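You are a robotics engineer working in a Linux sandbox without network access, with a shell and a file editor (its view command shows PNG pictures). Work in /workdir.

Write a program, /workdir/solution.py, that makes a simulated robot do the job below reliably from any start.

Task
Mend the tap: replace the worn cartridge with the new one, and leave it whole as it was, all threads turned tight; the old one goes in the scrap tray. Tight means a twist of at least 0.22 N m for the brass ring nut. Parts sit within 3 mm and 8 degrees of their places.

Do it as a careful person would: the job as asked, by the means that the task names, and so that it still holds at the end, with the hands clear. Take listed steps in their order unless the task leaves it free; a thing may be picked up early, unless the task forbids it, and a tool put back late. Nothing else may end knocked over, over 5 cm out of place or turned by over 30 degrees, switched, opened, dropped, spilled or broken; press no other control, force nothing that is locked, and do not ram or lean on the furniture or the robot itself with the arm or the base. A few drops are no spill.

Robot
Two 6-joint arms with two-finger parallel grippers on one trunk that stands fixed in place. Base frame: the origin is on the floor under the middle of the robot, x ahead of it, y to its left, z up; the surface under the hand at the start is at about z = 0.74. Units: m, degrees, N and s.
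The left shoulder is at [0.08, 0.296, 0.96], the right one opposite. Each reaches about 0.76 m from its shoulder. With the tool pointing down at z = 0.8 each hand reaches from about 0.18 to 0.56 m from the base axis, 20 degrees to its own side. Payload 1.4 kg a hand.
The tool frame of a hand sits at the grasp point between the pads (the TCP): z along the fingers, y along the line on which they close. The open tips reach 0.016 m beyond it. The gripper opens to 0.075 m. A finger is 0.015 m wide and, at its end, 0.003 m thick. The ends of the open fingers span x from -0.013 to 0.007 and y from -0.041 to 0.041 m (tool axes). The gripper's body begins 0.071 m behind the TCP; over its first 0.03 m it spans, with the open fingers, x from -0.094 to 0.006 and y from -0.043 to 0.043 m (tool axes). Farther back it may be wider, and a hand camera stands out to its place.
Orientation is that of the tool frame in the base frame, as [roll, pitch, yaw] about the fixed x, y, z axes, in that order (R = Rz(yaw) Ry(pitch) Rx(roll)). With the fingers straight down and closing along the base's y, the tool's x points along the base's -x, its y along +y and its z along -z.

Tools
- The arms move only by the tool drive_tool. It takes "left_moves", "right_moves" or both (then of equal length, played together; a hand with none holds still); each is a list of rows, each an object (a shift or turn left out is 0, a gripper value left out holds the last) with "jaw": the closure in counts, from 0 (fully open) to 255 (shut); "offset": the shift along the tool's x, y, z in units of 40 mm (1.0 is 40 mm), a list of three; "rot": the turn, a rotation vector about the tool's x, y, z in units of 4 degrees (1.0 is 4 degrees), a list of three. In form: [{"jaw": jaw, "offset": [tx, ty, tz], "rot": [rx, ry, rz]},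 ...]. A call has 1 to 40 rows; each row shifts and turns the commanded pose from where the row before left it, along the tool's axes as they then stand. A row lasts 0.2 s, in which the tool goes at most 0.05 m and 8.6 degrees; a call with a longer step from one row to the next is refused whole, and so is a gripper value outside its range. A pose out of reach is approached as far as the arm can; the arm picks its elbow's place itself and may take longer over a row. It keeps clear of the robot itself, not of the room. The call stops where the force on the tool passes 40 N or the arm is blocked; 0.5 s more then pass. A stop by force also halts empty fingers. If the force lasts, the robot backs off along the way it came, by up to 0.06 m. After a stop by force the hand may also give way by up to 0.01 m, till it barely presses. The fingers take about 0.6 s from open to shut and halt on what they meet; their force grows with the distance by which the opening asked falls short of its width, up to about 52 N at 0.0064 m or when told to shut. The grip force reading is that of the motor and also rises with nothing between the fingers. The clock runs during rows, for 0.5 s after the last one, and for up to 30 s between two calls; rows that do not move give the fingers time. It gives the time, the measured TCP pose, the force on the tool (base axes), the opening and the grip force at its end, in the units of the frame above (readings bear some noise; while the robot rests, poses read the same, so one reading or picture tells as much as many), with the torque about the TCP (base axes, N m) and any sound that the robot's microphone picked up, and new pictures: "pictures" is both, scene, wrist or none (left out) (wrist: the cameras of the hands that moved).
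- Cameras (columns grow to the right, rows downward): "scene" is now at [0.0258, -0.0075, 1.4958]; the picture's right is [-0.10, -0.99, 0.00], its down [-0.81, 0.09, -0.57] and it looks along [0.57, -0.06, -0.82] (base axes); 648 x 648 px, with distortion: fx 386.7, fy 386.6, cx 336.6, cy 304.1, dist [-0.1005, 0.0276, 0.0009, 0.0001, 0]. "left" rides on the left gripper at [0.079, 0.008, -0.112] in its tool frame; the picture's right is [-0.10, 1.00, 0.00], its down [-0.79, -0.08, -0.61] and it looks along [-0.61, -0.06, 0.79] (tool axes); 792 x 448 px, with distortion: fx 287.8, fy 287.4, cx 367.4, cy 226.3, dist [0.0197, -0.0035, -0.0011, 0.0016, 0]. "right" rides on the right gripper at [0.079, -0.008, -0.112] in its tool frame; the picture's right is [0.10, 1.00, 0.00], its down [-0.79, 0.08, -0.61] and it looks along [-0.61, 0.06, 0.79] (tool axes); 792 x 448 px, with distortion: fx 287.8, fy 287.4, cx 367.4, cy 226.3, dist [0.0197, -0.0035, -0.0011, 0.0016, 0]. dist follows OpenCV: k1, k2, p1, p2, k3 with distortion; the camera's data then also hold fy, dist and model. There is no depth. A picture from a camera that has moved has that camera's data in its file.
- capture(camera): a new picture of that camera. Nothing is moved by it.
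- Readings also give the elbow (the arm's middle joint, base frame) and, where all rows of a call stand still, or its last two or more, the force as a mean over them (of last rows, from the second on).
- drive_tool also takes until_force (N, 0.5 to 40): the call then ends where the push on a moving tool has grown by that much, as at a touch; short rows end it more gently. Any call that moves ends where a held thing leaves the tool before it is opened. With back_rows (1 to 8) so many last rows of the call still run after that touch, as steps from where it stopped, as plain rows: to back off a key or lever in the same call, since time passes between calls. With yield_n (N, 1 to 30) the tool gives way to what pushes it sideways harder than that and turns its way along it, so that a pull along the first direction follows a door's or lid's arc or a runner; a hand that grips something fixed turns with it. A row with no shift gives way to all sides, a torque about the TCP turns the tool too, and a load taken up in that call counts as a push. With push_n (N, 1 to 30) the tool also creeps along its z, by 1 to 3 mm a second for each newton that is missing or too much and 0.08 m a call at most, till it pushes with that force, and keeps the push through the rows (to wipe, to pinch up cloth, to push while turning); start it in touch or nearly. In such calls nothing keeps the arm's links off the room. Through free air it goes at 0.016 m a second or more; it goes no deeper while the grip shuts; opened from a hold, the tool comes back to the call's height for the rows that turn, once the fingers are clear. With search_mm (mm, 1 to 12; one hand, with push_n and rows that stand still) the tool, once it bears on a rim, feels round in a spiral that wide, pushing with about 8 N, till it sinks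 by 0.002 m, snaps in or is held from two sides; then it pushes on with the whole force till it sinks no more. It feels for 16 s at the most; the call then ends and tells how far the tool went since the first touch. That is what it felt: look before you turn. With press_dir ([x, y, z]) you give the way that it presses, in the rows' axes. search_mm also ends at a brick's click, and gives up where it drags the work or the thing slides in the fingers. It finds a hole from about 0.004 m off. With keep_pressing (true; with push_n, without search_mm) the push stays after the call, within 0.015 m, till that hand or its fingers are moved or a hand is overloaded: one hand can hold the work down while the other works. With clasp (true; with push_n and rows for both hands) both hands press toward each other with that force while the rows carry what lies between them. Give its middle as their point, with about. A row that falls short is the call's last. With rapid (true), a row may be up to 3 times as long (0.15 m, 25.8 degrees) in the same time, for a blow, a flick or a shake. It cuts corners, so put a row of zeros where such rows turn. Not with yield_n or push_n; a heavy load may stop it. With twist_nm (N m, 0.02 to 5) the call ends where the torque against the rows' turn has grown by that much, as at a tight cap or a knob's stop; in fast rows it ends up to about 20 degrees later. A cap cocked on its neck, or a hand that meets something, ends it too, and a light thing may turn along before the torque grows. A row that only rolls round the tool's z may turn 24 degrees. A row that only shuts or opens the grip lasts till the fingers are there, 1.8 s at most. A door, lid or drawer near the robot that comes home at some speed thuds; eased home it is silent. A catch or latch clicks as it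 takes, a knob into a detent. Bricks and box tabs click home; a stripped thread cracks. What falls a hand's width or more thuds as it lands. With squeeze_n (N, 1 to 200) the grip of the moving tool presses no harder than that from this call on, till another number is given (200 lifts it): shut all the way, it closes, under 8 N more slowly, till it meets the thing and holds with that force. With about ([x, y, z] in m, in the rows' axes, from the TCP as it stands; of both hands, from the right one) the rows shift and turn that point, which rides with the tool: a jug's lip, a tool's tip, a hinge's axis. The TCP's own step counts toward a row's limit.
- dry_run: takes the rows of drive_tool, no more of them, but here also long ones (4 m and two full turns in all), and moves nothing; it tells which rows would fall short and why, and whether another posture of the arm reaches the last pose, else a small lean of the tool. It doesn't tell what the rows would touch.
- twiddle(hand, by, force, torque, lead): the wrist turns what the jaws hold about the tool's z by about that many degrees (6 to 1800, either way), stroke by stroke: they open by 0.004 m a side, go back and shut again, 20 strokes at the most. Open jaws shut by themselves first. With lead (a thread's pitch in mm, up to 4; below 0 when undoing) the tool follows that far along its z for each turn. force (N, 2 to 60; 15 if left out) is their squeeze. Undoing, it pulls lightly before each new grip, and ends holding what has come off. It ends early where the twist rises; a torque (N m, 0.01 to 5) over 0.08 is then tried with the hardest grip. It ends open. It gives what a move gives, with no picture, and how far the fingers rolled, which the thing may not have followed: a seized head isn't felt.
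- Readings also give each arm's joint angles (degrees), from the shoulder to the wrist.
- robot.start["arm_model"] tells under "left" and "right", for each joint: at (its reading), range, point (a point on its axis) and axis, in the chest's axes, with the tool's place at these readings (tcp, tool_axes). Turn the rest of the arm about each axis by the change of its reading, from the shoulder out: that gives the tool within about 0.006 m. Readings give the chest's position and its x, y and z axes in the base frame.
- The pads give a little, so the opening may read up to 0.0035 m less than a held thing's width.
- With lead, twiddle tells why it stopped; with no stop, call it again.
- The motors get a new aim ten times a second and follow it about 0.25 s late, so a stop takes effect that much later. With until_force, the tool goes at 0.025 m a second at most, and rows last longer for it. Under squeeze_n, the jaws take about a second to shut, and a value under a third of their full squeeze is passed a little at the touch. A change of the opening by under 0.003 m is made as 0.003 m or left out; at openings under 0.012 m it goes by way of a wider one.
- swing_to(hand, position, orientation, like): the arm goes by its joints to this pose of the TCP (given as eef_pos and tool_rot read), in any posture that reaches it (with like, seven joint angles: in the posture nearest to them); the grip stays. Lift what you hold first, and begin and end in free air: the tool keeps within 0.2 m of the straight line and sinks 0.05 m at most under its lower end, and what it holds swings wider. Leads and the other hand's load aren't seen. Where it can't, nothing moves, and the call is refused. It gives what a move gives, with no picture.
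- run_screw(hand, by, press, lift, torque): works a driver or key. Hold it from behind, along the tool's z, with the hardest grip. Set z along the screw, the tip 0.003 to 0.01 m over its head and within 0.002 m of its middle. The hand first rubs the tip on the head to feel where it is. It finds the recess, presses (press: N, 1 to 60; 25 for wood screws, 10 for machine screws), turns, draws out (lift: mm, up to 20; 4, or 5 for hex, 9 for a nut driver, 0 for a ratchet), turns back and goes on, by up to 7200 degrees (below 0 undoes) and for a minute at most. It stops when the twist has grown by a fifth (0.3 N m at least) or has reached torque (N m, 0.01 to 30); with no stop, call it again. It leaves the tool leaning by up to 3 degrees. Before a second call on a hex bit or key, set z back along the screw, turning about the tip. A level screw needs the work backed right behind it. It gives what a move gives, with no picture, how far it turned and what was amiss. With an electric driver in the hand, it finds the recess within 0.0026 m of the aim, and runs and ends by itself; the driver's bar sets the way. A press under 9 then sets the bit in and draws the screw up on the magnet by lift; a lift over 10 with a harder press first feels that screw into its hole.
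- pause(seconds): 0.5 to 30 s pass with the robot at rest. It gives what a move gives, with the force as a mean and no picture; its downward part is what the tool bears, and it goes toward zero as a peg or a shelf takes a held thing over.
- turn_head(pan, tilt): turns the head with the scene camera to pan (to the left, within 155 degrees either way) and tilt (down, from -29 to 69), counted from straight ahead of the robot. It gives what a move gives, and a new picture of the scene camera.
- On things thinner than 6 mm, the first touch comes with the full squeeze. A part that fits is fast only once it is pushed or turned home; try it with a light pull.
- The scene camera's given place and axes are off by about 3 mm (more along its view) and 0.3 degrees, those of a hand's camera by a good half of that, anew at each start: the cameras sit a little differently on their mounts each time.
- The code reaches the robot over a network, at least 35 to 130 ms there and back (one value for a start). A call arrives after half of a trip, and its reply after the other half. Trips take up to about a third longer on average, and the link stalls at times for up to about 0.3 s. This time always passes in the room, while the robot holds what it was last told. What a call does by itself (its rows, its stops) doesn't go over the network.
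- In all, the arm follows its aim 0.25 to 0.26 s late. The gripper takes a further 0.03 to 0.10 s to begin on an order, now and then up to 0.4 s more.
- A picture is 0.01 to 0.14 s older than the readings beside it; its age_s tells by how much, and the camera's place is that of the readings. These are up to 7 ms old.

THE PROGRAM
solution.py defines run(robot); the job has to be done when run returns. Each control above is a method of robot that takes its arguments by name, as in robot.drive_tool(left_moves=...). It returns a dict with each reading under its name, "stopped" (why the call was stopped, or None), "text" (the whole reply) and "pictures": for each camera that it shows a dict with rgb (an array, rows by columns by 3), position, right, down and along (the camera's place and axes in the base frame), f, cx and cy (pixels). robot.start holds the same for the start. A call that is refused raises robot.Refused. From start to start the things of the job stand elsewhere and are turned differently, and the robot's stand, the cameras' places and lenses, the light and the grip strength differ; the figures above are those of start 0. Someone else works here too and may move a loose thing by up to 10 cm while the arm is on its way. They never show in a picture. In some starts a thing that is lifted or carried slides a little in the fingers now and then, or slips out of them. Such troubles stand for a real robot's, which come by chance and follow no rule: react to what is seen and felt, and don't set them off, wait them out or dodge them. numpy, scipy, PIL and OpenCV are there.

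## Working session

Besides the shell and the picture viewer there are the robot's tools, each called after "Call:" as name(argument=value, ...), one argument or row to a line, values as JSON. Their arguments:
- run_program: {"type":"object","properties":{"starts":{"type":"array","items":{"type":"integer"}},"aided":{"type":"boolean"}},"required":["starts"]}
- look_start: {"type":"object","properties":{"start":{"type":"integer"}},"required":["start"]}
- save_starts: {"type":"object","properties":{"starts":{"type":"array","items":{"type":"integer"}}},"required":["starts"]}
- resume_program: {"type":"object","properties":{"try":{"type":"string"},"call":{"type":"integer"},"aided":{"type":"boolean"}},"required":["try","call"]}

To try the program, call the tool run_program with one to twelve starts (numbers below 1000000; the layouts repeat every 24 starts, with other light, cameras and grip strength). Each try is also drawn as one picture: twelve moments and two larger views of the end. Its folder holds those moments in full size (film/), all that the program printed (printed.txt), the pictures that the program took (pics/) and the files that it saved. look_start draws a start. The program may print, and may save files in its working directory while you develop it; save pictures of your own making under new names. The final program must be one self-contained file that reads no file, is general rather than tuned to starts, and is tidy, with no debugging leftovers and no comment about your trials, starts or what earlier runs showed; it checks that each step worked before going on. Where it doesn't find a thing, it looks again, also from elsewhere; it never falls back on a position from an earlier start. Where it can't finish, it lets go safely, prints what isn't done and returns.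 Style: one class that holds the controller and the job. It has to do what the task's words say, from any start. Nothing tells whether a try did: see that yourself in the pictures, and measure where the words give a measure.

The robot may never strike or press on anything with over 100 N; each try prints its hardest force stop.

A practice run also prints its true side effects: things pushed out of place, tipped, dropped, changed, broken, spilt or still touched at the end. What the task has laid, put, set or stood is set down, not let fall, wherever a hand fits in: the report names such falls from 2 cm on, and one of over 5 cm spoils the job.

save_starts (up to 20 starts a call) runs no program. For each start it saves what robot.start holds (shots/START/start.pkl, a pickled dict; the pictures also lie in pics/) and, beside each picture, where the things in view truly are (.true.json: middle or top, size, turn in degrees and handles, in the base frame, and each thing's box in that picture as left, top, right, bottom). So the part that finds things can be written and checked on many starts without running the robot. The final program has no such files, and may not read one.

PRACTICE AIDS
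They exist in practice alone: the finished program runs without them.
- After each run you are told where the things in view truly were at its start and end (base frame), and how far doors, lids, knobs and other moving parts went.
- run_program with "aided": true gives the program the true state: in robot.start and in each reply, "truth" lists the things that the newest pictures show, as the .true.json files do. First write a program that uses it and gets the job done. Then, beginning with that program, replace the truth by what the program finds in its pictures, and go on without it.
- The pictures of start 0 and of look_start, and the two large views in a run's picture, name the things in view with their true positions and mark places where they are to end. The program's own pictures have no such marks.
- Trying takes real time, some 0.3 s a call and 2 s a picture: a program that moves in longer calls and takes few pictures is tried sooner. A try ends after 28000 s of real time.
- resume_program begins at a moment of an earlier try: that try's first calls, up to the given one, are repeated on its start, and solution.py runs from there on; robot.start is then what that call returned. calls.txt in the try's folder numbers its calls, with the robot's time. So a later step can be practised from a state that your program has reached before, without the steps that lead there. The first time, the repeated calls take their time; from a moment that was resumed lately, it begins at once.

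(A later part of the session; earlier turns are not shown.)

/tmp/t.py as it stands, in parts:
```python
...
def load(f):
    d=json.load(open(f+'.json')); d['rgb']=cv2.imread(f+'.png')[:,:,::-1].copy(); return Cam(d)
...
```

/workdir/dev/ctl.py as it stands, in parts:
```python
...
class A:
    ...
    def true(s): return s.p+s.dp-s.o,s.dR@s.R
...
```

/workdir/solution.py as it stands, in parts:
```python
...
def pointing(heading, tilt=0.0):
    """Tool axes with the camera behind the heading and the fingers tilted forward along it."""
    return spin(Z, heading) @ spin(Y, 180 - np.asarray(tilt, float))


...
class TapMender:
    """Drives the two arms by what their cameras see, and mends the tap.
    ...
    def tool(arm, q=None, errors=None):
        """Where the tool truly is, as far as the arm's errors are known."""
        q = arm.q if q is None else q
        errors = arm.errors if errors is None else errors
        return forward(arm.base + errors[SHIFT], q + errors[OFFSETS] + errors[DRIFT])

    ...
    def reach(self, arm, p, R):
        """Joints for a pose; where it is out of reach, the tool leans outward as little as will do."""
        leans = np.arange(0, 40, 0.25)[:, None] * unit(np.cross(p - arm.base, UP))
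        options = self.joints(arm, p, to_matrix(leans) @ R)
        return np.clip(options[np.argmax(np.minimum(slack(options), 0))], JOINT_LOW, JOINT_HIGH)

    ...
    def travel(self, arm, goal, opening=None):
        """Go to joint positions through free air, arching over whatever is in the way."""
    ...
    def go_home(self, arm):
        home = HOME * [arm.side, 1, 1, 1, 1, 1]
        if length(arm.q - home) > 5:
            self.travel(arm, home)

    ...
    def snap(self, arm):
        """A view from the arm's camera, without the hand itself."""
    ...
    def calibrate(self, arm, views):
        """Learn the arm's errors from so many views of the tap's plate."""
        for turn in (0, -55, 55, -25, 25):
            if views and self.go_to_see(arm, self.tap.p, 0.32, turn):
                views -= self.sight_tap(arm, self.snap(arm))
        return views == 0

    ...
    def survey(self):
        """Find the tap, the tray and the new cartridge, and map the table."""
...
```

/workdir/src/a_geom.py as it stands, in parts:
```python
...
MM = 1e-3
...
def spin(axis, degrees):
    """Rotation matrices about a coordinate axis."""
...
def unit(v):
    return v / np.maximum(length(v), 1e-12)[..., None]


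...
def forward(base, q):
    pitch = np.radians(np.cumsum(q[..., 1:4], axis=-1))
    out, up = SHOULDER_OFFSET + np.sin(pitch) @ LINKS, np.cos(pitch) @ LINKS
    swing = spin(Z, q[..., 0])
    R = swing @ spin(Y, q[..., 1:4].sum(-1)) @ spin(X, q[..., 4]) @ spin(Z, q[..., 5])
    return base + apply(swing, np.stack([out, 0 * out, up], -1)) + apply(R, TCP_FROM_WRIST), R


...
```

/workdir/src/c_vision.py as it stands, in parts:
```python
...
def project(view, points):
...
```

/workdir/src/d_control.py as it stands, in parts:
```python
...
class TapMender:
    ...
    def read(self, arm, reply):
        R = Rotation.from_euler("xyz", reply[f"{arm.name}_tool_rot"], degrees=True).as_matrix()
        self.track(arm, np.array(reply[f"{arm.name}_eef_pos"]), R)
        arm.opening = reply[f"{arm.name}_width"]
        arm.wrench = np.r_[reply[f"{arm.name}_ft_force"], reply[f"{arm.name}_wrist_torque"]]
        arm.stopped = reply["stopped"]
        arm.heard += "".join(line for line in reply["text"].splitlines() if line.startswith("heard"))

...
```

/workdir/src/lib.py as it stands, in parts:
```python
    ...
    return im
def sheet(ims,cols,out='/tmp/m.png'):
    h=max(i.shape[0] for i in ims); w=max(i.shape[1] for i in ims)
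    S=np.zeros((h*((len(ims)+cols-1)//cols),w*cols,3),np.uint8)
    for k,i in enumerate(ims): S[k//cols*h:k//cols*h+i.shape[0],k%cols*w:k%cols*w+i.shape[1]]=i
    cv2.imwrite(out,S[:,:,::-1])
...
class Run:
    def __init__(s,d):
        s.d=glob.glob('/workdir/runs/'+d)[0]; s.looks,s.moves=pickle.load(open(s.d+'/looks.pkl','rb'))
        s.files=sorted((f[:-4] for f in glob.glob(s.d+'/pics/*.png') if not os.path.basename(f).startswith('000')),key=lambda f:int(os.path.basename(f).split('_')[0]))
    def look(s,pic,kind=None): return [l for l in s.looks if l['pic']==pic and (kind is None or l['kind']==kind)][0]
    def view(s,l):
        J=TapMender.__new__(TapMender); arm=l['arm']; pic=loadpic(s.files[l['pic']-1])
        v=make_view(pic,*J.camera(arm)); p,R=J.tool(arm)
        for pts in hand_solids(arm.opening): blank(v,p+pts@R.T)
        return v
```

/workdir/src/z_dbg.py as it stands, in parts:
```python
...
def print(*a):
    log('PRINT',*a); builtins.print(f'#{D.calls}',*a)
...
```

```bash
cd /workdir/src; ls ../runs | tail -8; ./lg 027_start9 "take_off(worn" 120
```

```text
025_start9
026_start6
027_start13
027_start17
027_start2
027_start5
027_start7
027_start9
> take_off(worn cartridge) #133 t208.1
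  travel(right,0.058) #134 t213.7 r p[0.6 -0.5 125.5] h10 tl5.3,0.4 w57.6 F[-2.9 -1.4 1.3] Tz0.00
  sight_tap(right) pic 25 True [(99, 0.79)] x [-0.3 -0.3 -0.3 -0. 0.1 -0.] p [0.3 -0.2 125.9]
  settle(right,0.001) False #140 t217.9 r p[0.4 0.9 105.2] h10 tl4.9,0.0 w57.6 F[-3.5 -0.5 -1.4] Tz0.02
  sight_tap(right) pic 26 True [(88, 0.79)] x [0.1 0.2 -0.2 0. 0.1 -0.1] p [0.3 0.6 105.2]
  settle(right,0.001) False #146 t221.9 r p[0.3 -0.7 104.6] h10 tl4.7,0.0 w57.6 F[-7.5 -1.1 -0.9] Tz0.02
  sight_tap(right) pic 27 True [(84, 0.75)] x [-0.2 -0. -0. 0. 0.1 0.1] p [0.2 -0.8 104.7]
  settle(right,0.001) True #149 t223.6 r p[2. -0.5 102.7] h10 tl5.0,0.0 w57.6 F[10.2 1.2 0.5] Tz-0.07
  sight_tap(right) pic 28 True [(90, 0.79)] x [0.3 -0.1 0.7 0. -0.1 -0.1] p [0.7 -0.4 101.4]
  sight_tap(right) pic 29 True [(94, 0.82)] x [-0.2 -0.2 0.3 -0. 0.1 0.] p [-2.1 0.7 100.7]
  height_over_seat(worn cartridge) -2.0 [(94, 0.82), (25, 0.46)] #153 t225.8 r p[-2.1 0.7 100.7] h10 tl4.3,0.2 w57.8 F[-0.7 0.3 -1.8] Tz-0.03
PRINT Setback while taking the worn cartridge off: the fingers missed the worn cartridge
> recover() #153 t225.8
  rise(left,0.17) #154 t226.7 l p[-485.9 809.8 264.7] h96 tl10.7,-0.3 w75.0 F[0.2 0.2 0.1] Tz0.00
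  rise(right,0.17) #156 t228.8 r p[-3.3 0.5 173.] h10 tl4.4,0.2 w57.8 F[-8.9 -1.1 -1.9] Tz-0.04
> take_off(worn cartridge) #156 t228.8
  travel(right,0.058) #157 t232.8 r p[0.1 -0.5 118.7] h10 tl4.6,-0.4 w57.8 F[-4.8 -0.1 -0.6] Tz-0.02
  sight_tap(right) pic 30 True [(101, 0.8)] x [-0.2 -1.2 -0.4 -0.1 0. -0.1] p [-0.3 0.3 119.2]
  settle(right,0.001) False #163 t236.8 r p[0.4 1.5 103.] h10 tl4.9,0.0 w57.8 F[0.8 0.2 -1.2] Tz0.03
  sight_tap(right) pic 31 True [(88, 0.78)] x [-0.4 1.1 0.3 0.2 0.1 0.] p [0.2 0.6 102.8]
  grasp(right,worn cartridge) #165 t238.2 r p[0.6 0.8 103.3] h10 tl4.8,0.1 w33.4 F[0.3 0.3 0.2] Tz0.05
  sight_held(right) pic 32 False [(12, 0.31)] hold [4. -0. 38.1] x [1.6 -0.1 -3. -0.1 -0.1 0.6] ERR [-1.4 1.4 0.] yaw 0.0 tilt 0.1/0
  sight_tap(right) pic 32 True [(92, 0.81)] x [0.1 -0.3 -0. -0.1 0.1 0.1] p [-0. 0.9 103.3]
   held at [-0.7 0.9 65.] ERR [-1.4 1.6 0.] yaw 0.0 tilt 0.1/0
  push(right,-8) #167 t239.5 r p[-0.4 0.9 105.2] h10 tl4.9,0.1 w33.4 F[6.1 1.5 -7.] Tz0.03
  push(right,-12) #168 t240.7 r p[-0.9 0.8 106.6] h10 tl4.9,0.1 w34.0 F[9.8 1.5 -9.6] Tz-0.05
  push(right,-15) #169 t241.8 r p[-3.4 0.3 143.1] h10 tl6.3,0.1 w34.0 F[-1.7 0.1 -2.3] Tz-0.02
  sight_held(right) pic 33 True [(31, 0.82)] hold [3. -0.5 40.7] x [1.3 -0.3 -2.5 -0.1 -0.2 0.8] ERR [0.5 0.6 -2.5] yaw 0.0 tilt 0.7/0
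  sight_tap(right) pic 33 True [(91, 0.85)] x [-0.1 -0.1 -0.4 -0. 0. 0.1] p [1.5 0.4 141.7]
   held at [2.3 -0. 100.8] ERR [0.6 0.7 -2.2] yaw 0.0 tilt 0.7/0
> scrap(worn cartridge) #172 t243.4
  travel(right) #173 t247.3 r p[-146.5 -115.7 133.5] h10 tl4.9,0.5 w34.0 F[0. 0.5 1.1] Tz0.01
  > find(right,scrap tray) #173 t247.3
    sight_held(right) pic 34 True [(25, 0.64)] hold [3. -0.3 40.6] x [1.2 -0.1 -2.4 0.2 -0.2 -0.9] ERR [0.9 -1. -3.2] yaw 0.0 tilt 0.6/1
    sight_thing(scrap tray,0.13,right) pic 34 True [(79, 0.91)] [-148.1 -121.7 0.] 150 ERR [1.9 -5.7 0.] yaw -0.4 tilt 0.0/0
  > set_down(right,144,tray) #174 t247.3
    settle(right,0.002) False #177 t250.5 r p[-151.7 -126.2 49.2] h20 tl3.6,-1.1 w34.0 F[-2.3 -3.8 -1.5] Tz-0.16
    sink(right) False #184 t255.9 r p[-144.3 -123.7 41.7] h20 tl5.2,-0.5 w34.0 F[-0.1 -7.2 7.3] Tz-0.27
    release(right,tray) #186 t257.6 r p[-145.2 -113. 42.2] h20 tl6.5,3.2 w58.0 F[-1.6 -0.5 1.] Tz0.01
    rise(right,0.113) #187 t259.2 r p[-147.9 -113.6 116.7] h20 tl6.0,3.6 w58.0 F[0.4 0.9 -1.1] Tz0.01
> put_on(new cartridge) #187 t259.2
  > pick(right,new cartridge) #187 t259.2
    travel(right,0.058) #188 t262.8 r p[-46.9 -174.5 109.8] h-1 tl5.0,1.3 w58.0 F[-5.7 2.2 -1.] Tz0.00
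    > find(right,new cartridge) #188 t262.8
      sight_thing(new cartridge,0.13,right) pic 35 True [(43, 0.91)] [-47.5 -174.8 0.] 10 ERR [0.1 -1.7 0.] yaw 69.0 tilt 0.0/0
    travel(right,0.058) #190 t268.2 r p[-50. -175.1 110.4] h-120 tl4.9,-0.5 w58.0 F[0.2 -0.2 0.9] Tz0.03
    > find(right,new cartridge) #190 t268.2
      sight_thing(new cartridge,0.13,right) pic 36 True [(43, 0.93)] [-46.5 -175.6 0.] -50 ERR [1. -2.4 0.] yaw 9.0 tilt 0.0/0
    travel(right,0.058) #192 t276.3 r p[-45.4 -173.7 111.9] h100 tl0.0,0.0 w58.0 F[-4.1 0.6 1.6] Tz0.00
    > find(right,new cartridge) #192 t276.3
      sight_thing(new cartridge,0.13,right) pic 37 True [(46, 0.87)] [-46.1 -174.7 0.] -59 ERR [1.4 -1.6 0.] yaw 0.1 tilt 0.0/0
    settle(right,0.003) True #194 t277.5 r p[-45.5 -173.8 91.7] h100 tl-0.0,-0.1 w58.0 F[-0.3 -0.1 1.5] Tz0.03
    sight_thing(new cartridge,0,right) pic 38 True [(51, 0.84)] [-46. -175. 0.] -59 ERR [1.5 -1.8 0.] yaw 0.3 tilt 0.0/0
    settle(right,0.0015) False #200 t282.0 r p[-46.4 -173.6 46.2] h100 tl0.2,0.6 w58.1 F[-4.1 -0.1 28.2] Tz0.06
    sight_thing(new cartridge,0,right) pic 39 True [(57, 0.7)] [-44.7 -176.4 0.] -59 ERR [2.8 -3.3 0.] yaw -0.5 tilt 0.0/0
    !! 205 ['stopped in row 1 (right hand): the force on the tool passed its limit at 41 N (the readings are from after the stop); the commanded pose is now the me']
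    settle(right) False #206 t286.2 r p[-51.5 -173.7 49.] h100 tl0.8,1.6 w58.1 F[-0.5 0.3 12.7] Tz0.07
    grasp(right,new cartridge) #207 t287.9 r p[-54.6 -175.5 47.5] h101 tl0.3,2.6 w33.4 F[-0.1 -0.7 14.9] Tz0.09
    rise(right,0.113) #208 t289.2 r p[-48.1 -177.8 90.3] h100 tl-1.1,0.2 w33.4 F[0.2 -0.5 -2.5] Tz0.00
    sight_held(right) pic 40 True [(49, 0.69)] hold [1.6 -1.6 49.7] x [1.3 1.6 -2.7 -0.1 -0.2 0.1] ERR [2.9 -1.6 1.8] yaw 0.5 tilt 3.0/2
  > offer(new cartridge,0.073) #209 t289.2
    travel(right,None) #210 t295.3 r p[-2.5 0.4 155.3] h-65 tl0.2,2.2 w33.4 F[-7. -0.8 -1.9] Tz0.02
    sight_held(right) pic 41 True [(55, 0.76)] hold [1.9 -1.8 49.7] x [-1. -1.7 -2.8 -0.3 0.1 -0.] ERR [-0.2 1.1 -2.5] yaw 0.2 tilt 0.5/1
    sight_tap(right) pic 41 True [(122, 0.82)] x [-0.6 1.3 0.3 0.1 -0.1 0.] p [-1.4 -0.2 154.9]
     held at [-1.9 1.4 105.2] ERR [0.3 0.1 -2.8] yaw 0.2 tilt 0.6/1
    settle(right,0.002) True #215 t298.6 r p[0.4 -1.8 144.] h-65 tl-0.2,2.8 w33.4 F[-6. -0.5 -2.5] Tz-0.01
    > align() #215 t298.6
      settle(right,0.0007) False #219 t301.7 r p[-1.1 -1.6 138.9] h-65 tl-0.1,2.5 w33.4 F[-3.3 -0.7 -1.9] Tz0.05
      sight_held(right) pic 42 True [(56, 0.78)] hold [1.7 -1.7 49.8] x [-0.9 -1.8 -2.9 -0.2 0.1 0.1] ERR [0.5 0.2 -1.8] yaw 0.0 tilt 0.3/1
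      sight_tap(right) pic 42 True [(117, 0.79)] x [0.2 0.3 0.3 -0.1 -0.2 0.1] p [-0.4 -1.7 138.7]
       held at [-0.8 0.2 88.9] ERR [0.5 -0.1 -2.1] yaw -0.1 tilt 0.4/1
    sink(right) True #226 t306.4 r p[0. -1.4 119.9] h-65 tl0.1,2.6 w33.4 F[-1.7 0.1 0.6] Tz-0.04
  sink(right) False #230 t309.4 r p[0.9 -1.8 117.8] h-65 tl0.1,3.1 w33.4 F[4.5 -0.7 6.3] Tz0.04
  push(right,10) #231 t310.6 r p[0.4 -2. 116.6] h-65 tl0.1,2.9 w33.4 F[-3.6 0.5 9.] Tz0.00
  push(right,15) #232 t311.8 r p[-0. -2.2 111.1] h-65 tl0.0,2.5 w33.4 F[-0.2 0.6 12.9] Tz0.05
  push(right,19) #233 t312.9 r p[-0.1 -2.3 108.7] h-65 tl0.0,2.4 w33.4 F[-1. 0.1 17.6] Tz0.15
  push(right,23) #234 t314.1 r p[-0.6 -2.3 107.1] h-65 tl0.0,2.4 w33.4 F[-2.2 -1. 21.5] Tz0.04
  push(right,27) #235 t315.3 r p[-2.5 -2.3 104.7] h-65 tl-0.2,2.0 w33.4 F[-1.8 0.3 25.7] Tz0.03
  release(right,tap) #237 t317.2 r p[-1.7 -1.1 105.1] h-65 tl-0.5,2.3 w57.6 F[-3.1 -0.6 0.8] Tz0.03
  sight_tap(right) pic 43 True [(104, 0.72)] x [-0.4 0.8 -0.6 -0.1 -0.1 0.1] p [-0.4 -1.6 105.6]
  height_over_seat(new cartridge) inf [(104, 0.72), (37, 0.69)] #238 t317.2 r p[-0.4 -1.6 105.6] h-65 tl-0.6,2.3 w57.6 F[-3.1 -0.6 0.8] Tz0.03
  > press_on_top(new cartridge) #238 t317.2
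    rise(right,0.123) #239 t318.3 r p[-0.6 -1.7 121.] h-65 tl-0.7,1.9 w57.6 F[-3.6 -0.7 -2.4] Tz0.00
    settle(right,0.001) False #245 t325.0 r p[-5.1 -1. 145.7] h-39 tl4.4,-0.4 w22.4 F[0.4 -0.8 1.2] Tz0.04
    sight_tap(right) pic 44 True [(131, 0.82)] x [0.7 -1.2 -0.6 -0.3 -0.1 -0.] p [-5.1 -0.4 146.3]
    settle(right,0.001) False #251 t328.9 r p[-1.2 -0. 143.] h-40 tl4.9,-0.3 w22.4 F[-9.1 -1.5 0.8] Tz0.03
    sight_tap(right) pic 45 True [(131, 0.85)] x [0.1 -0.4 -0.6 -0.1 -0. -0.1] p [-1.1 0.2 143.7]
    settle(right,0.001) True #255 t331.3 r p[-0.5 0.1 143.5] h-40 tl4.9,-0.1 w22.4 F[1.8 1.4 6.9] Tz-0.01
    sight_tap(right) pic 46 True [(123, 0.8)] x [0.6 0.3 -0.4 0. -0.1 0.] p [-0.5 -0.2 143.5]
    sink(right) False #260 t334.5 r p[1.5 -0. 141.9] h-40 tl5.4,0.5 w22.4 F[4.2 0.9 9.] Tz-0.01
    push(right,10) #261 t335.6 r p[4. -0.6 124.] h-40 tl5.3,-0.0 w22.4 F[1.7 -0.9 7.4] Tz0.04
    push(right,15) #262 t336.8 r p[4.4 -1. 121.8] h-40 tl5.2,-0.3 w22.4 F[-7.3 -1.6 15.] Tz0.02
    push(right,19) #263 t338.0 r p[4.2 -0.9 120.7] h-40 tl4.7,-0.8 w22.4 F[-5.3 -1.5 18.7] Tz0.00
    push(right,23) #264 t339.1 r p[4.2 -0.5 120.] h-40 tl4.2,-1.1 w22.4 F[-4.5 -0.4 22.6] Tz-0.02
    push(right,27) #265 t340.3 r p[3.4 -0.4 117.4] h-40 tl3.5,-1.7 w22.4 F[-5.1 -0.6 27.2] Tz-0.01
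    rise(right,0.123) #268 t345.7 r p[4.7 -1.1 122.9] h-40 tl4.1,-0.7 w22.4 F[5.1 -0.2 11.5] Tz0.03
  sight_tap(right) pic 47 True [(90, 0.72)] x [-0.4 0.7 -0.4 0. 0. 0.3] p [9.8 -1.8 98.9]
  height_over_seat(new cartridge) inf [(90, 0.72), (49, 0.75)] #270 t346.7 r p[9.8 -1.8 98.9] h-41 tl4.0,-1.1 w58.3 F[1.7 -0.4 1.4] Tz0.04
  > take_off(new cartridge) #270 t346.7
    travel(right,0.058) #271 t351.0 r p[3.6 1.4 93.4] h-40 tl5.3,0.3 w58.3 F[-5.7 -0.5 1.5] Tz0.03
    sight_tap(right) pic 48 True [(91, 0.66)] x [0. -1.2 -0.4 -0.3 -0. -0.2] p [3.7 2.3 93.6]
    settle(right,0.001) False #277 t355.1 r p[0.8 -2.6 103.7] h-40 tl5.3,-0.2 w58.3 F[-3.4 -1.6 -0.8] Tz0.00
    sight_tap(right) pic 49 True [(94, 0.69)] x [0.1 0.6 0.5 -0. -0.1 0.1] p [0.8 -3.2 103.6]
    settle(right,0.001) True #282 t358.5 r p[0.6 -1. 103.1] h-40 tl5.1,-0.1 w58.3 F[-1. 0.3 0.7] Tz0.00
    sight_tap(right) pic 50 True [(93, 0.68)] x [-0.2 0.2 -0.2 -0. 0. -0.] p [0.9 -1.1 103.4]
    grasp(right,new cartridge) #284 t359.8 r p[1.2 -1.2 103.5] h-40 tl5.0,-0.1 w34.0 F[-6. -1.2 -0.7] Tz0.01
    sight_held(right) pic 51 True [(40, 0.54)] hold [-2.4 0.5 44.1] x [6.4 -4.7 -5.2 0.1 0.7 4.7] ERR [4.8 -4.1 -5.3] yaw 0.6 tilt 0.7/4
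    sight_tap(right) pic 51 True [(104, 0.7)] x [0.1 -1.5 -0.5 -0.2 0. -0.1] p [1.5 0. 103.7]
     held at [6.6 -3.5 60.] ERR [4.8 -2.9 -5.] yaw 0.7 tilt 0.8/4
    push(right,-8) #286 t361.1 r p[0. 0.1 105.9] h-40 tl4.7,0.0 w34.0 F[-6.7 -1.2 -10.4] Tz0.02
    push(right,-12) #287 t362.2 r p[0.2 0.1 107.] h-40 tl4.8,0.1 w34.0 F[8.7 2.1 -10.3] Tz0.02
    push(right,-15) #288 t363.4 r p[-0.1 0.3 107.4] h-40 tl4.7,0.1 w34.0 F[1.4 0.5 -14.8] Tz0.01
    push(right,-18) #289 t364.6 r p[-0.7 0.5 156.4] h-39 tl6.7,2.3 w34.0 F[-2.7 0.4 -1.4] Tz-0.05
    sight_held(right) pic 52 True [(56, 0.72)] hold [4.4 -0.5 37.9] x [0.1 -0.8 0.5 0.2 0.9 4.5] ERR [-2. 1.8 1.6] yaw -0.0 tilt 1.5/4
    sight_tap(right) pic 52 True [(117, 0.78)] x [0. 0.3 0.1 0. -0. 0.] p [-0.6 -3.3 136.6]
     held at [-2.3 -3.1 98.5] ERR [-2. 1.5 1.5] yaw -0.1 tilt 1.5/4
    > park(right,right) #292 t366.4
      travel(right) #293 t370.7 r p[-182.1 192.4 109.2] h40 tl6.3,-0.1 w34.0 F[1.2 0.4 1.5] Tz-0.04
      sight_held(right) pic 53 True [(59, 0.76)] hold [3.9 -0.5 38.4] x [1.3 0.4 -0.1 -0.9 0.3 3.4] ERR [-4.8 1.8 2.7] yaw -1.1 tilt 0.6/3
      is_bare(right) True #294 t370.7 r p[-182.7 192.7 109.3] h40 tl6.3,-0.1 w34.0 F[1.2 0.4 1.5] Tz-0.04
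```

```bash
cd /workdir; cat dev/mont.py; ls runs/027_start9 runs/027_start9/film; ls runs/027_start9/pics | sed -n '1,12p;76,90p'; cat /tmp/t7.py /tmp/t9.py /tmp/ed.py
```

```text
import sys
from PIL import Image
# usage: mont.py out cols scale [crop l,t,r,b|-] rot files...
out=sys.argv[1]; cols=int(sys.argv[2]); sc=float(sys.argv[3]); crop=sys.argv[4]; rot=int(sys.argv[5])
ims=[]
from PIL import ImageDraw
for f in sys.argv[6:]:
    im=Image.open(f).convert('RGB')
    if crop!='-': im=im.crop(tuple(map(int,crop.split(','))))
    im=im.resize((int(im.width*sc),int(im.height*sc)),Image.BICUBIC)
    if rot: im=im.rotate(rot)
    ImageDraw.Draw(im).text((2,2),f.split('/')[-1][:-4],fill=(255,255,0))
    ims.append(im)
w=max(i.width for i in ims);h=max(i.height for i in ims)
W=Image.new('RGB',(w*cols,h*((len(ims)+cols-1)//cols)))
for i,im in enumerate(ims): W.paste(im,((i%cols)*w,(i//cols)*h))
W.save(out)
runs/027_start9:
calls.txt
film
film.png
log.txt
looks.pkl
pics
printed.txt
solution.py
state_133.pkl
state_153.pkl
state_156.pkl
state_172.pkl
state_187.pkl
state_303.pkl
state_306.pkl
state_39.pkl
state_400.pkl
state_412.pkl
state_414.pkl
state_416.pkl
state_418.pkl
state_66.pkl
state_9.pkl

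runs/027_start9/film:
00_0s.png
01_20s.png
02_46s.png
03_71s.png
04_98s.png
05_133s.png
06_180s.png
07_226s.png
08_283s.png
09_351s.png
10_433s.png
11_491s.png
000_left.json
000_left.png
000_right.json
000_right.png
000_scene.json
000_scene.png
004_scene.json
004_scene.png
007_right.json
007_right.png
009_right.json
009_right.png
219_right.png
222_right.json
222_right.png
224_right.json
224_right.png
226_right.json
226_right.png
232_right.json
232_right.png
241_right.json
241_right.png
243_right.json
243_right.png
253_right.json
253_right.png
exec(open('/workdir/src/lib.py').read())
import sys
ims=[]; M=models()
for spec in sys.argv[2:]:
    d,k,*nm=spec.split(':'); k=int(k); r=Run(d if "_" in d else d+"*")
    l=r.look(k); v=r.view(l); it=M[nm[0]] if nm else l['item'] or l['arm'].part
    t=truth_of(l['truth'],it.name) if sys.argv[1]=='t' else None
    if t: p,R=t[0]+l['off'],spin(Z,t[1])
    elif l['item']: p,R=it.p,spin(Z,it.yaw)
    else: p,R=TapMender.held_pose(TapMender.__new__(TapMender),l['arm'])
    c=project(v,p+it.waist*UP); h=int(max(60,1.6*it.radius*v.focal[0]/length(p+it.waist*UP-v.p)))
    ims.append(draw(v,[(M[it.name].shape,p,R)],crop=(c,h),size=420,label=f'{spec} {it.name}'))
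sheet(ims,3)
exec(open('/workdir/src/lib.py').read())
import sys
ims=[]; M=models(); J=TapMender.__new__(TapMender)
for spec in sys.argv[1:]:
    d,k=spec.split(':'); k=int(k); r=Run(d)
    l=r.look(k); v=r.view(l); arm=l['arm']; it=M[(l['item'] or arm.part).name]
    if l['item']: p,R=l['item'].p,spin(Z,l['item'].yaw)
    else: p,R=J.held_pose(arm)
    res=fit(v,it.shape,p,R,np.diag([.003,.003,.003,.5,.5,3])**2,reaches=reaches_for(8)); p,R=nudged(p,R,res.x)
    off=0.025 if it.name=='lever' else 0
    c=project(v,p+it.waist*UP+off*R[:,0]); h=int(max(60,(3.4 if off else 1.6)*it.radius*v.focal[0]/length(p+it.waist*UP-v.p)))
    ims.append(draw(v,[(it.shape,p,R)],crop=(c,h),size=480,label=f'{spec} {res.hits} {res.share:.2f}'))
sheet(ims,3)
def sub(f,a,b,n=1):
    f='/workdir/src/'+f
    s=open(f).read(); assert a in s,(f,a); open(f,'w').write(s.replace(a,b) if n==0 else s.replace(a,b,n))
def redef(f,name,text):
    """replace a method or function by name"""
    import re
    f='/workdir/src/'+f
    s=open(f).read()
    m=re.search(r'^( *)def '+name+r'\(',s,re.M); assert m,(f,name)
    ind=m.group(1); i=m.start()
    m2=re.compile(r'\n+(?=^ {0,%d}\S)'%len(ind),re.M).search(s,m.end())
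    j=m2.start() if m2 else len(s.rstrip('\n'))
    s=s[:i]+text.strip('\n')+s[j:] if text.strip() else s[:i].rstrip('\n')+s[j:]
    open(f,'w').write(s)
```

```bash
cd /workdir; cat > src/pv <<'E'
#!/usr/bin/env python3
# pv scale cols run:pic ...   (pic index as in log, or fNN for film)
import sys,glob,os,cv2,numpy as np
sc=float(sys.argv[1]); cols=int(sys.argv[2]); ims=[]
for s in sys.argv[3:]:
    d,ks=s.split(':'); d=glob.glob('/workdir/runs/'+d)[0]
    files=sorted((f for f in glob.glob(d+'/pics/*.png') if not os.path.basename(f).startswith('000')),key=lambda f:int(os.path.basename(f).split('_')[0]))
    for k in ks.split(','):
        f=sorted(glob.glob(d+'/film/*.png'))[int(k[1:])] if k[0]=='f' else files[int(k)-1]
        im=cv2.imread(f)
        if 'left' in os.path.basename(f) or 'right' in os.path.basename(f): im=im[::-1,::-1].copy()
        im=cv2.resize(im,None,fx=sc,fy=sc,interpolation=cv2.INTER_AREA if sc<1 else cv2.INTER_CUBIC)
        cv2.putText(im,os.path.basename(d)+':'+k,(3,12),0,0.42,(0,255,255),1); ims.append(im)
h=max(i.shape[0] for i in ims); w=max(i.shape[1] for i in ims)
S=np.zeros((h*((len(ims)+cols-1)//cols),w*cols,3),np.uint8)
for k,i in enumerate(ims): S[k//cols*h:k//cols*h+i.shape[0],k%cols*w:k%cols*w+i.shape[1]]=i
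cv2.imwrite('/tmp/m.png',S)
E
chmod +x src/pv; src/pv 0.8 2 027_start9:37,38,39,40,43,f8
```

```text
(no output)
```

View /tmp/m.png

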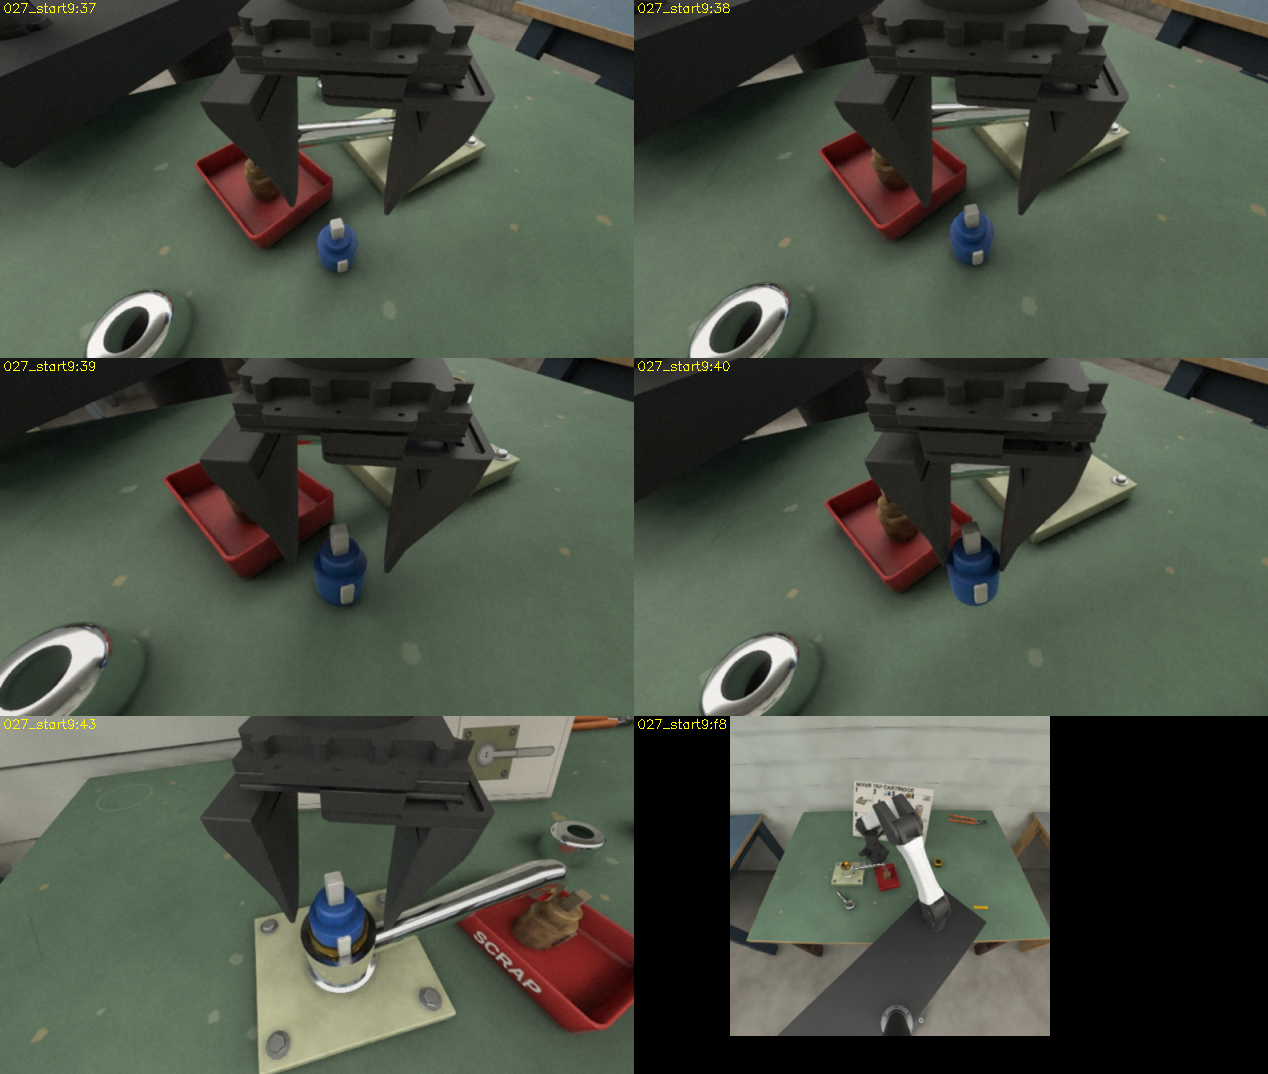

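```bash
cd /workdir; python3 -c "
import json,glob
f=glob.glob('shots/9/pics/*scene*.true.json')+glob.glob('shots/9/*scene*.true.json')
print(f)
for t in json.load(open(f[0])): print(t)
"; ls shots/9 shots/9/pics
```

```text
['shots/9/pics/000_scene.true.json']
time_s
things
shots/9:
pics
start.pkl

shots/9/pics:
000_left.json
000_left.png
000_left.true.json
000_right.json
000_right.png
000_right.true.json
000_scene.json
000_scene.png
000_scene.true.json
```

```bash
cd /workdir; python3 -c "
import json,glob
for t in json.load(open('shots/9/pics/000_scene.true.json'))['things']: print(t)
"; src/pv 1.3 1 027_start9:43,44
```

```text
{'name': 'new cartridge', 'centre': [0.476, -0.414, 0.773], 'size': [0.035, 0.037, 0.066], 'yaw': 31.0, 'tilt': 0, 'foot_top_z': [0.74, 0.806], 'box': [298, 267, 313, 289]}
{'name': 'chrome dome', 'centre': [0.523, -0.24, 0.832], 'size': [0.054, 0.054, 0.034], 'yaw': -135.0, 'tilt': 0, 'foot_top_z': [0.815, 0.849], 'box': [220, 284, 247, 306]}
{'name': 'tap lever', 'centre': [0.5, -0.263, 0.871], 'size': [0.107, 0.042, 0.033], 'yaw': -135.0, 'tilt': 0, 'foot_top_z': [0.854, 0.888], 'box': [219, 272, 267, 293]}
{'name': 'worn cartridge', 'centre': [0.522, -0.24, 0.838], 'size': [0.035, 0.037, 0.066], 'yaw': -135.0, 'tilt': 0, 'foot_top_z': [0.805, 0.871]}
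{'name': 'scrap tray', 'top': [0.373, -0.356, 0.744], 'size': [0.116, 0.086], 'yaw': 150.0}
{'name': 'scrap tray', 'centre': [0.373, -0.356, 0.755], 'size': [0.13, 0.1, 0.03], 'yaw': 150.0, 'tilt': 0, 'foot_top_z': [0.74, 0.77], 'box': [291, 290, 344, 348]}
{'name': 'leaflet', 'centre': [0.601, -0.613, 0.873], 'size': [0.42, 0.193, 0.265], 'yaw': -148.0, 'tilt': 0, 'foot_top_z': [0.74, 1.005], 'box': [248, 122, 402, 258]}
```

View /tmp/m.png

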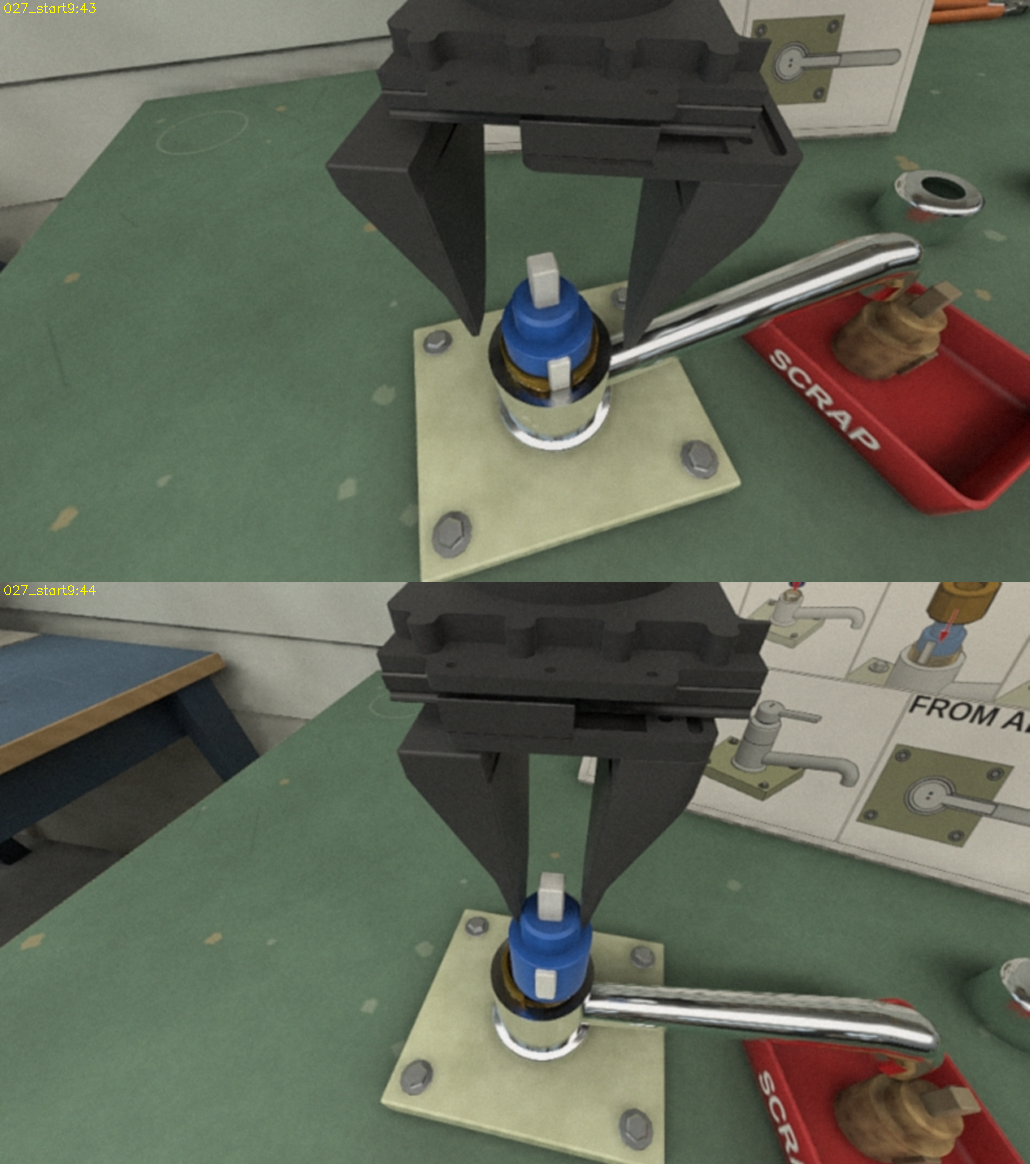

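```bash
cd /workdir; cat > /tmp/t11.py <<'E'
exec(open('/workdir/src/lib.py').read())
import sys
ims=[]
for spec in sys.argv[1:]:
    d,k=spec.split(':'); k=int(k); r=Run(d)
    l=r.look(k); v=r.view(l); tap=l['tap']
    im=v.rgb.astype(np.uint8).copy()
    R=spin(Z,tap.yaw)
    for z,c in ((60,(255,0,0)),(80,(255,255,0)),(100,(0,255,255)),(120,(255,0,255))):
        for x in range(30,200,10):
            u=project(v,tap.p+R@np.array([x,0,z])*MM)
            cv2.circle(im,tuple(np.rint(u*16).astype(int)),24 if x%50 else 40,c,-1,cv2.LINE_AA,4)
    ims.append(im[::-1,::-1].copy())
sheet(ims,2)
E
python3 /tmp/t11.py 027_start9:43 027_start9:44 027_start9:37 027_start9:36 027_start9:35 027_start9:34
```

```text
(no output)
```

View /tmp/m.png

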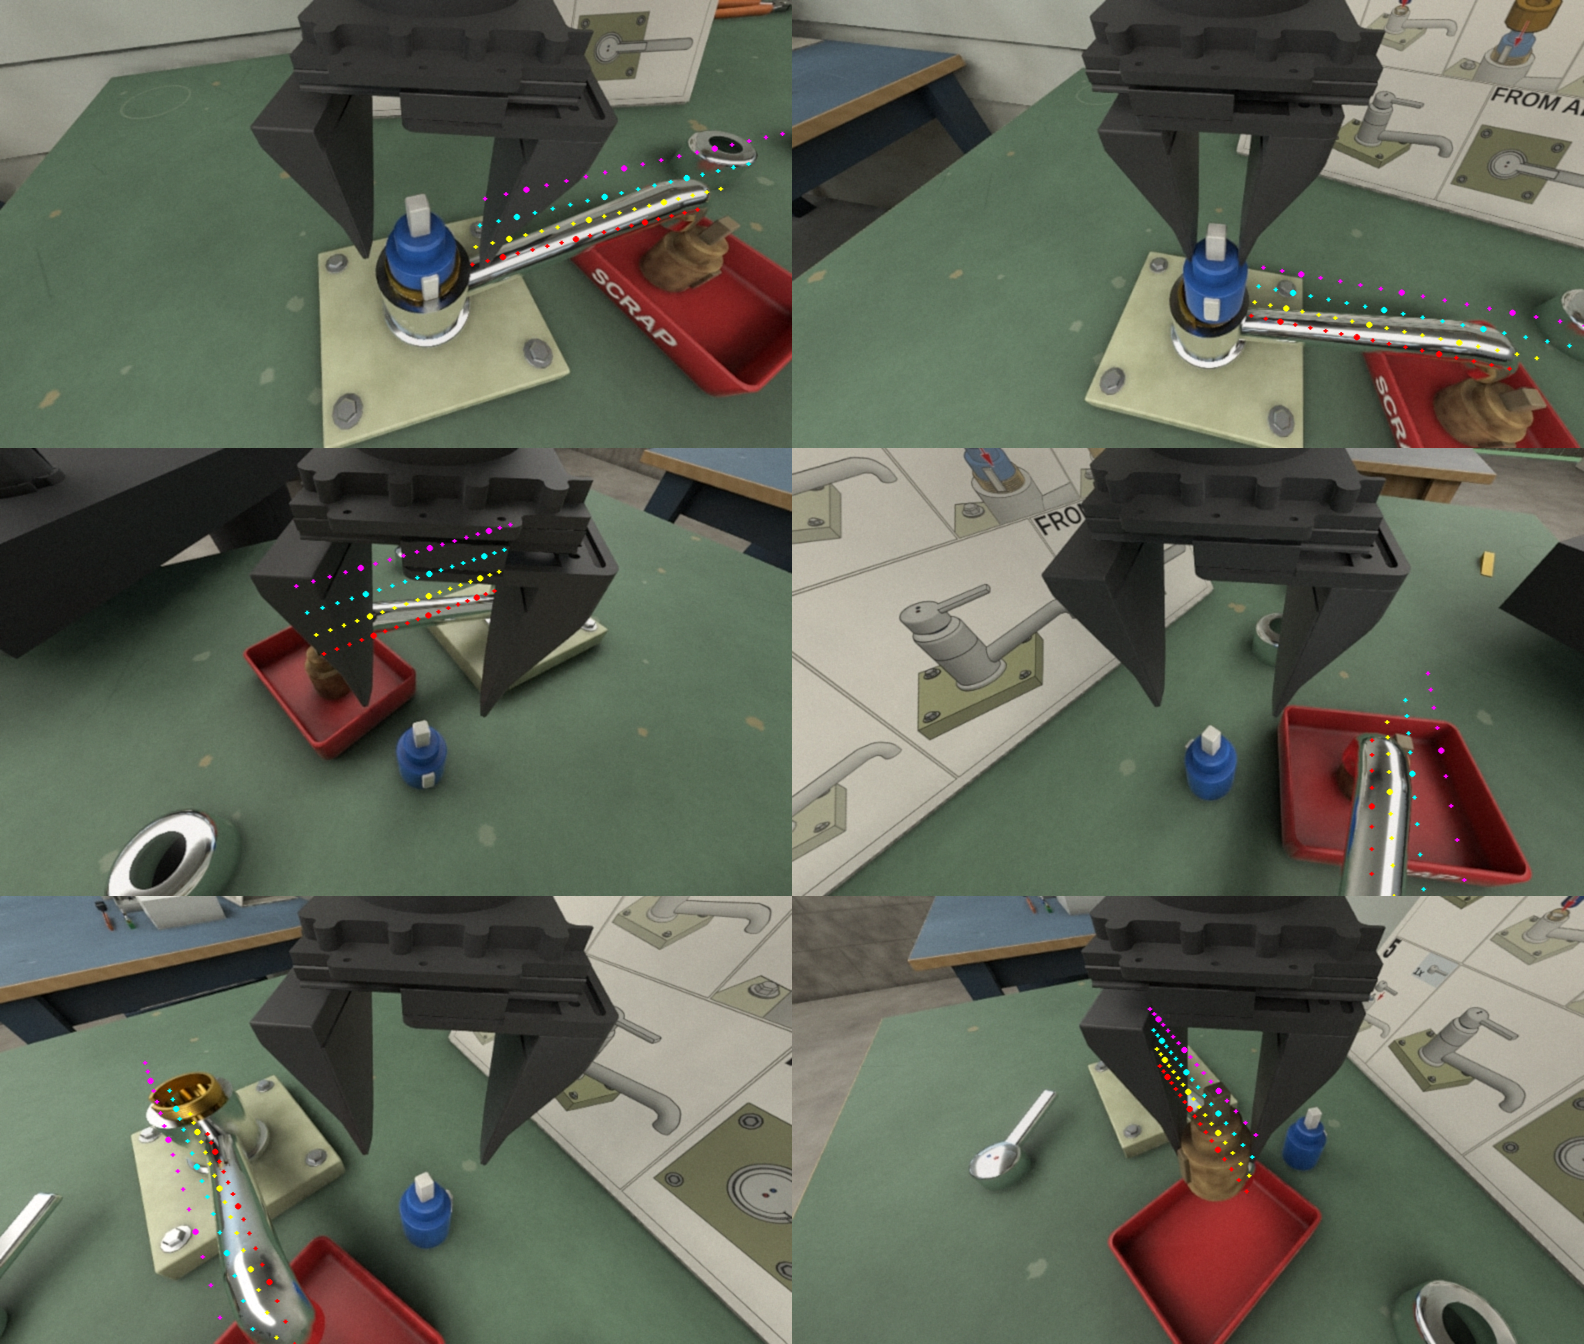

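```bash
cd /workdir; cat > /tmp/t12.py <<'E'
exec(open('/workdir/src/lib.py').read())
import sys
r=Run(sys.argv[1]); a,b=int(sys.argv[2]),int(sys.argv[3])
for m in r.moves:
    if a<=m[0]<=b:
        base=np.array([0.06,0.3 if m[1]=='left' else -0.3,0.96]); p,R=forward(base,m[3]); w=m[5]
        print(m[0],m[1][0],'p',p*1e3,'F',w[:3],'T',w[3:],'r',np.cross(w[:3],w[3:])/max(w[:3]@w[:3],1)*1e3,'n',m[6],m[7],m[8])
E
python3 /tmp/t12.py 027_start9 194 208
```

```text
194 r p [ 478.3 -410.8  831.1] F [-0.3 -0.1  1.5] T [0.05 0.01 0.03] r [-7.66 35.74  0.85] n 2 False None
196 r p [ 476.8 -411.1  789.1] F [-0.5  0.3  8.3] T [0.62 0.53 0.03] r [-63.41  74.55  -6.51] n 4 False None
197 r p [ 476.9 -411.2  787.8] F [-4.1  0.9 13.5] T [0.83 0.72 0.06] r [-48.36  57.29 -18.51] n 1 False None
198 r p [ 476.7 -410.9  787.1] F [-4.2  0.5 18.8] T [1.22 1.02 0.17] r [-51.41  63.69 -13.18] n 1 False None
199 r p [ 476.8 -410.7  786.2] F [-4.5  0.4 23.4] T [1.44 1.32 0.16] r [-54.27  60.59 -11.47] n 1 False None
200 r p [ 477.1 -410.7  785.3] F [-4.1 -0.1 28.2] T [1.74 1.58 0.06] r [-54.88  60.73  -7.76] n 1 False None
202 r p [ 476.1 -412.9  784. ] F [-0.9 -0.5 32.5] T [2.   2.   0.14] r [-61.54  61.6   -0.76] n 1 False None
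203 r p [ 474.5 -413.6  779.9] F [-4.2  1.3 37.2] T [2.14 1.94 0.14] r [-51.3   57.15  -7.79] n 1 False None
204 r p [ 472.7 -412.8  778. ] F [-2.5  1.3 38.1] T [2.24 2.23 0.12] r [-58.1   58.68  -5.81] n 1 False None
205 r p [ 467.  -410.   787.1] F [-0.4  0.4  5.2] T [ 0.28  0.34 -0.02] r [-64.91  52.92  -9.06] n 1 True None
206 r p [ 471.3 -410.6  786.5] F [-0.5  0.3 12.7] T [0.8  0.7  0.07] r [-54.87  63.08  -3.65] n 1 False None
207 r p [ 468.  -413.4  785.1] F [-0.1 -0.7 14.9] T [0.84 0.58 0.09] r [-39.12  56.29   2.38] n 0 False None
208 r p [ 474.9 -414.9  828.3] F [ 0.2 -0.5 -2.5] T [-0.04 -0.06  0.  ] r [-22.94  15.29  -4.89] n 4 False new cartridge
```

```bash
cd /workdir; cat src/a_geom.py > solution.py; cat >> solution.py <<'E'
def run(robot):
    robot.turn_head(pan=10,tilt=55)
    base=np.array([0.06,0.3,0.96])
    for name,R,p in (('a',np.array([[0,1,0],[0,0,1],[1,0,0]]).T*1.0,None),):
        pass
    view=np.array([np.cos(np.radians(55))*np.cos(np.radians(10)),np.cos(np.radians(55))*np.sin(np.radians(10)),-np.sin(np.radians(55))])
    cam=np.array([0.026,0,1.496]); p=cam+0.36*view+[0.03,0,0.0]
    z=unit(np.cross(view,[0,0,1]))  # to the right
    z=unit(z+0.5*np.cross(z,view))
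    for y in (view,-view,np.cross(z,view),-np.cross(z,view)):
        y=unit(y-(y@z)*z); R=np.c_[np.cross(y,z),y,z]
        e=Rotation.from_matrix(R).as_euler('xyz',degrees=True)
        try:
            o=robot.swing_to(hand='left',position=p.tolist(),orientation=e.tolist())
            print(o['text'][:400])
            o=robot.drive_tool(left_moves=[{'jaw':58},{}],pictures='scene')
            print(o['left_eef_pos'],o['left_tool_rot'],o['left_width'])
        except robot.Refused as x: print('refused',x)
E
```

```text
(no output)
```

Call:
run_program(
  starts=[0],
  aided=true,
)

```text
start 0: the program ran to its end; ended at 2 s after 5 calls; force stops 0; side effects: none; picture: runs/028_start0/film.png
truly, at the start (base frame, m): new cartridge middle [0.59, 0.044, 0.773], turned 65.0 degrees; chrome dome middle [0.49, 0.2, 0.832], turned -90.0 degrees; tap lever middle [0.49, 0.167, 0.871], turned -90.0 degrees; scrap tray top [0.499, -0.272, 0.744], turned -105.0 degrees; scrap tray middle [0.499, -0.272, 0.755], turned -105.0 degrees; 60 mm tile wedge middle [0.305, -0.41, 0.746], turned -99.0 degrees
truly, at the end (base frame, m): new cartridge middle [0.59, 0.044, 0.773], turned 65.0 degrees; chrome dome middle [0.49, 0.2, 0.832], turned -90.0 degrees; tap lever middle [0.49, 0.167, 0.871], turned -90.0 degrees; scrap tray top [0.499, -0.272, 0.744], turned -105.0 degrees; scrap tray middle [0.499, -0.272, 0.755], turned -105.0 degrees; 60 mm tile wedge middle [0.305, -0.41, 0.746], turned -99.0 degrees
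refused it found no way there; nothing moved
refused it found no way there; nothing moved
refused it found no way there; nothing moved
refused it found no way there; nothing moved
```

```bash
cd /workdir; cat src/[a-f]_*.py > solution.py; cat >> solution.py <<'E'
def run(robot):
    import pickle
    J=TapMender(robot); J.survey(); L,Rr=J.arms
    J.calibrate(Rr,2); J.go_home(Rr); J.calibrate(L,2)
    out=[]
    J.travel(L,J.reach(L,np.array([0.30,0.10,0.87]),pointing(0,0)),opening=0.058)
    J.travel(Rr,J.reach(Rr,np.array([0.32,-0.09,0.92]),pointing(90,35)))
    for h in (0,-45,-90,-135,45,75):
        J.travel(L,J.reach(L,np.array([0.30,0.10,0.87])-spin(Z,h)@[0.044,0,0]+[0.044,0,0],pointing(h,0)))
        v=J.snap(Rr); out.append((v,J.tool(L),L.opening,h))
    pickle.dump(out,open('hand.pkl','wb'))
E
```

```text
(no output)
```

Call:
run_program(
  starts=[0],
  aided=true,
)

```text
start 0: the program ran to its end; ended at 62 s after 26 calls; force stops 0; side effects: none; picture: runs/029_start0/film.png
truly, at the start (base frame, m): new cartridge middle [0.59, 0.044, 0.773], turned 65.0 degrees; chrome dome middle [0.49, 0.2, 0.832], turned -90.0 degrees; tap lever middle [0.49, 0.167, 0.871], turned -90.0 degrees; scrap tray top [0.499, -0.272, 0.744], turned -105.0 degrees; scrap tray middle [0.499, -0.272, 0.755], turned -105.0 degrees; 60 mm tile wedge middle [0.305, -0.41, 0.746], turned -99.0 degrees
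truly, at the end (base frame, m): new cartridge middle [0.59, 0.044, 0.773], turned 65.0 degrees; chrome dome middle [0.49, 0.2, 0.832], turned -90.0 degrees; tap lever middle [0.49, 0.167, 0.871], turned -90.0 degrees; scrap tray top [0.499, -0.272, 0.744], turned -105.0 degrees; scrap tray middle [0.499, -0.272, 0.755], turned -105.0 degrees; 60 mm tile wedge middle [0.305, -0.41, 0.746], turned -99.0 degrees
```

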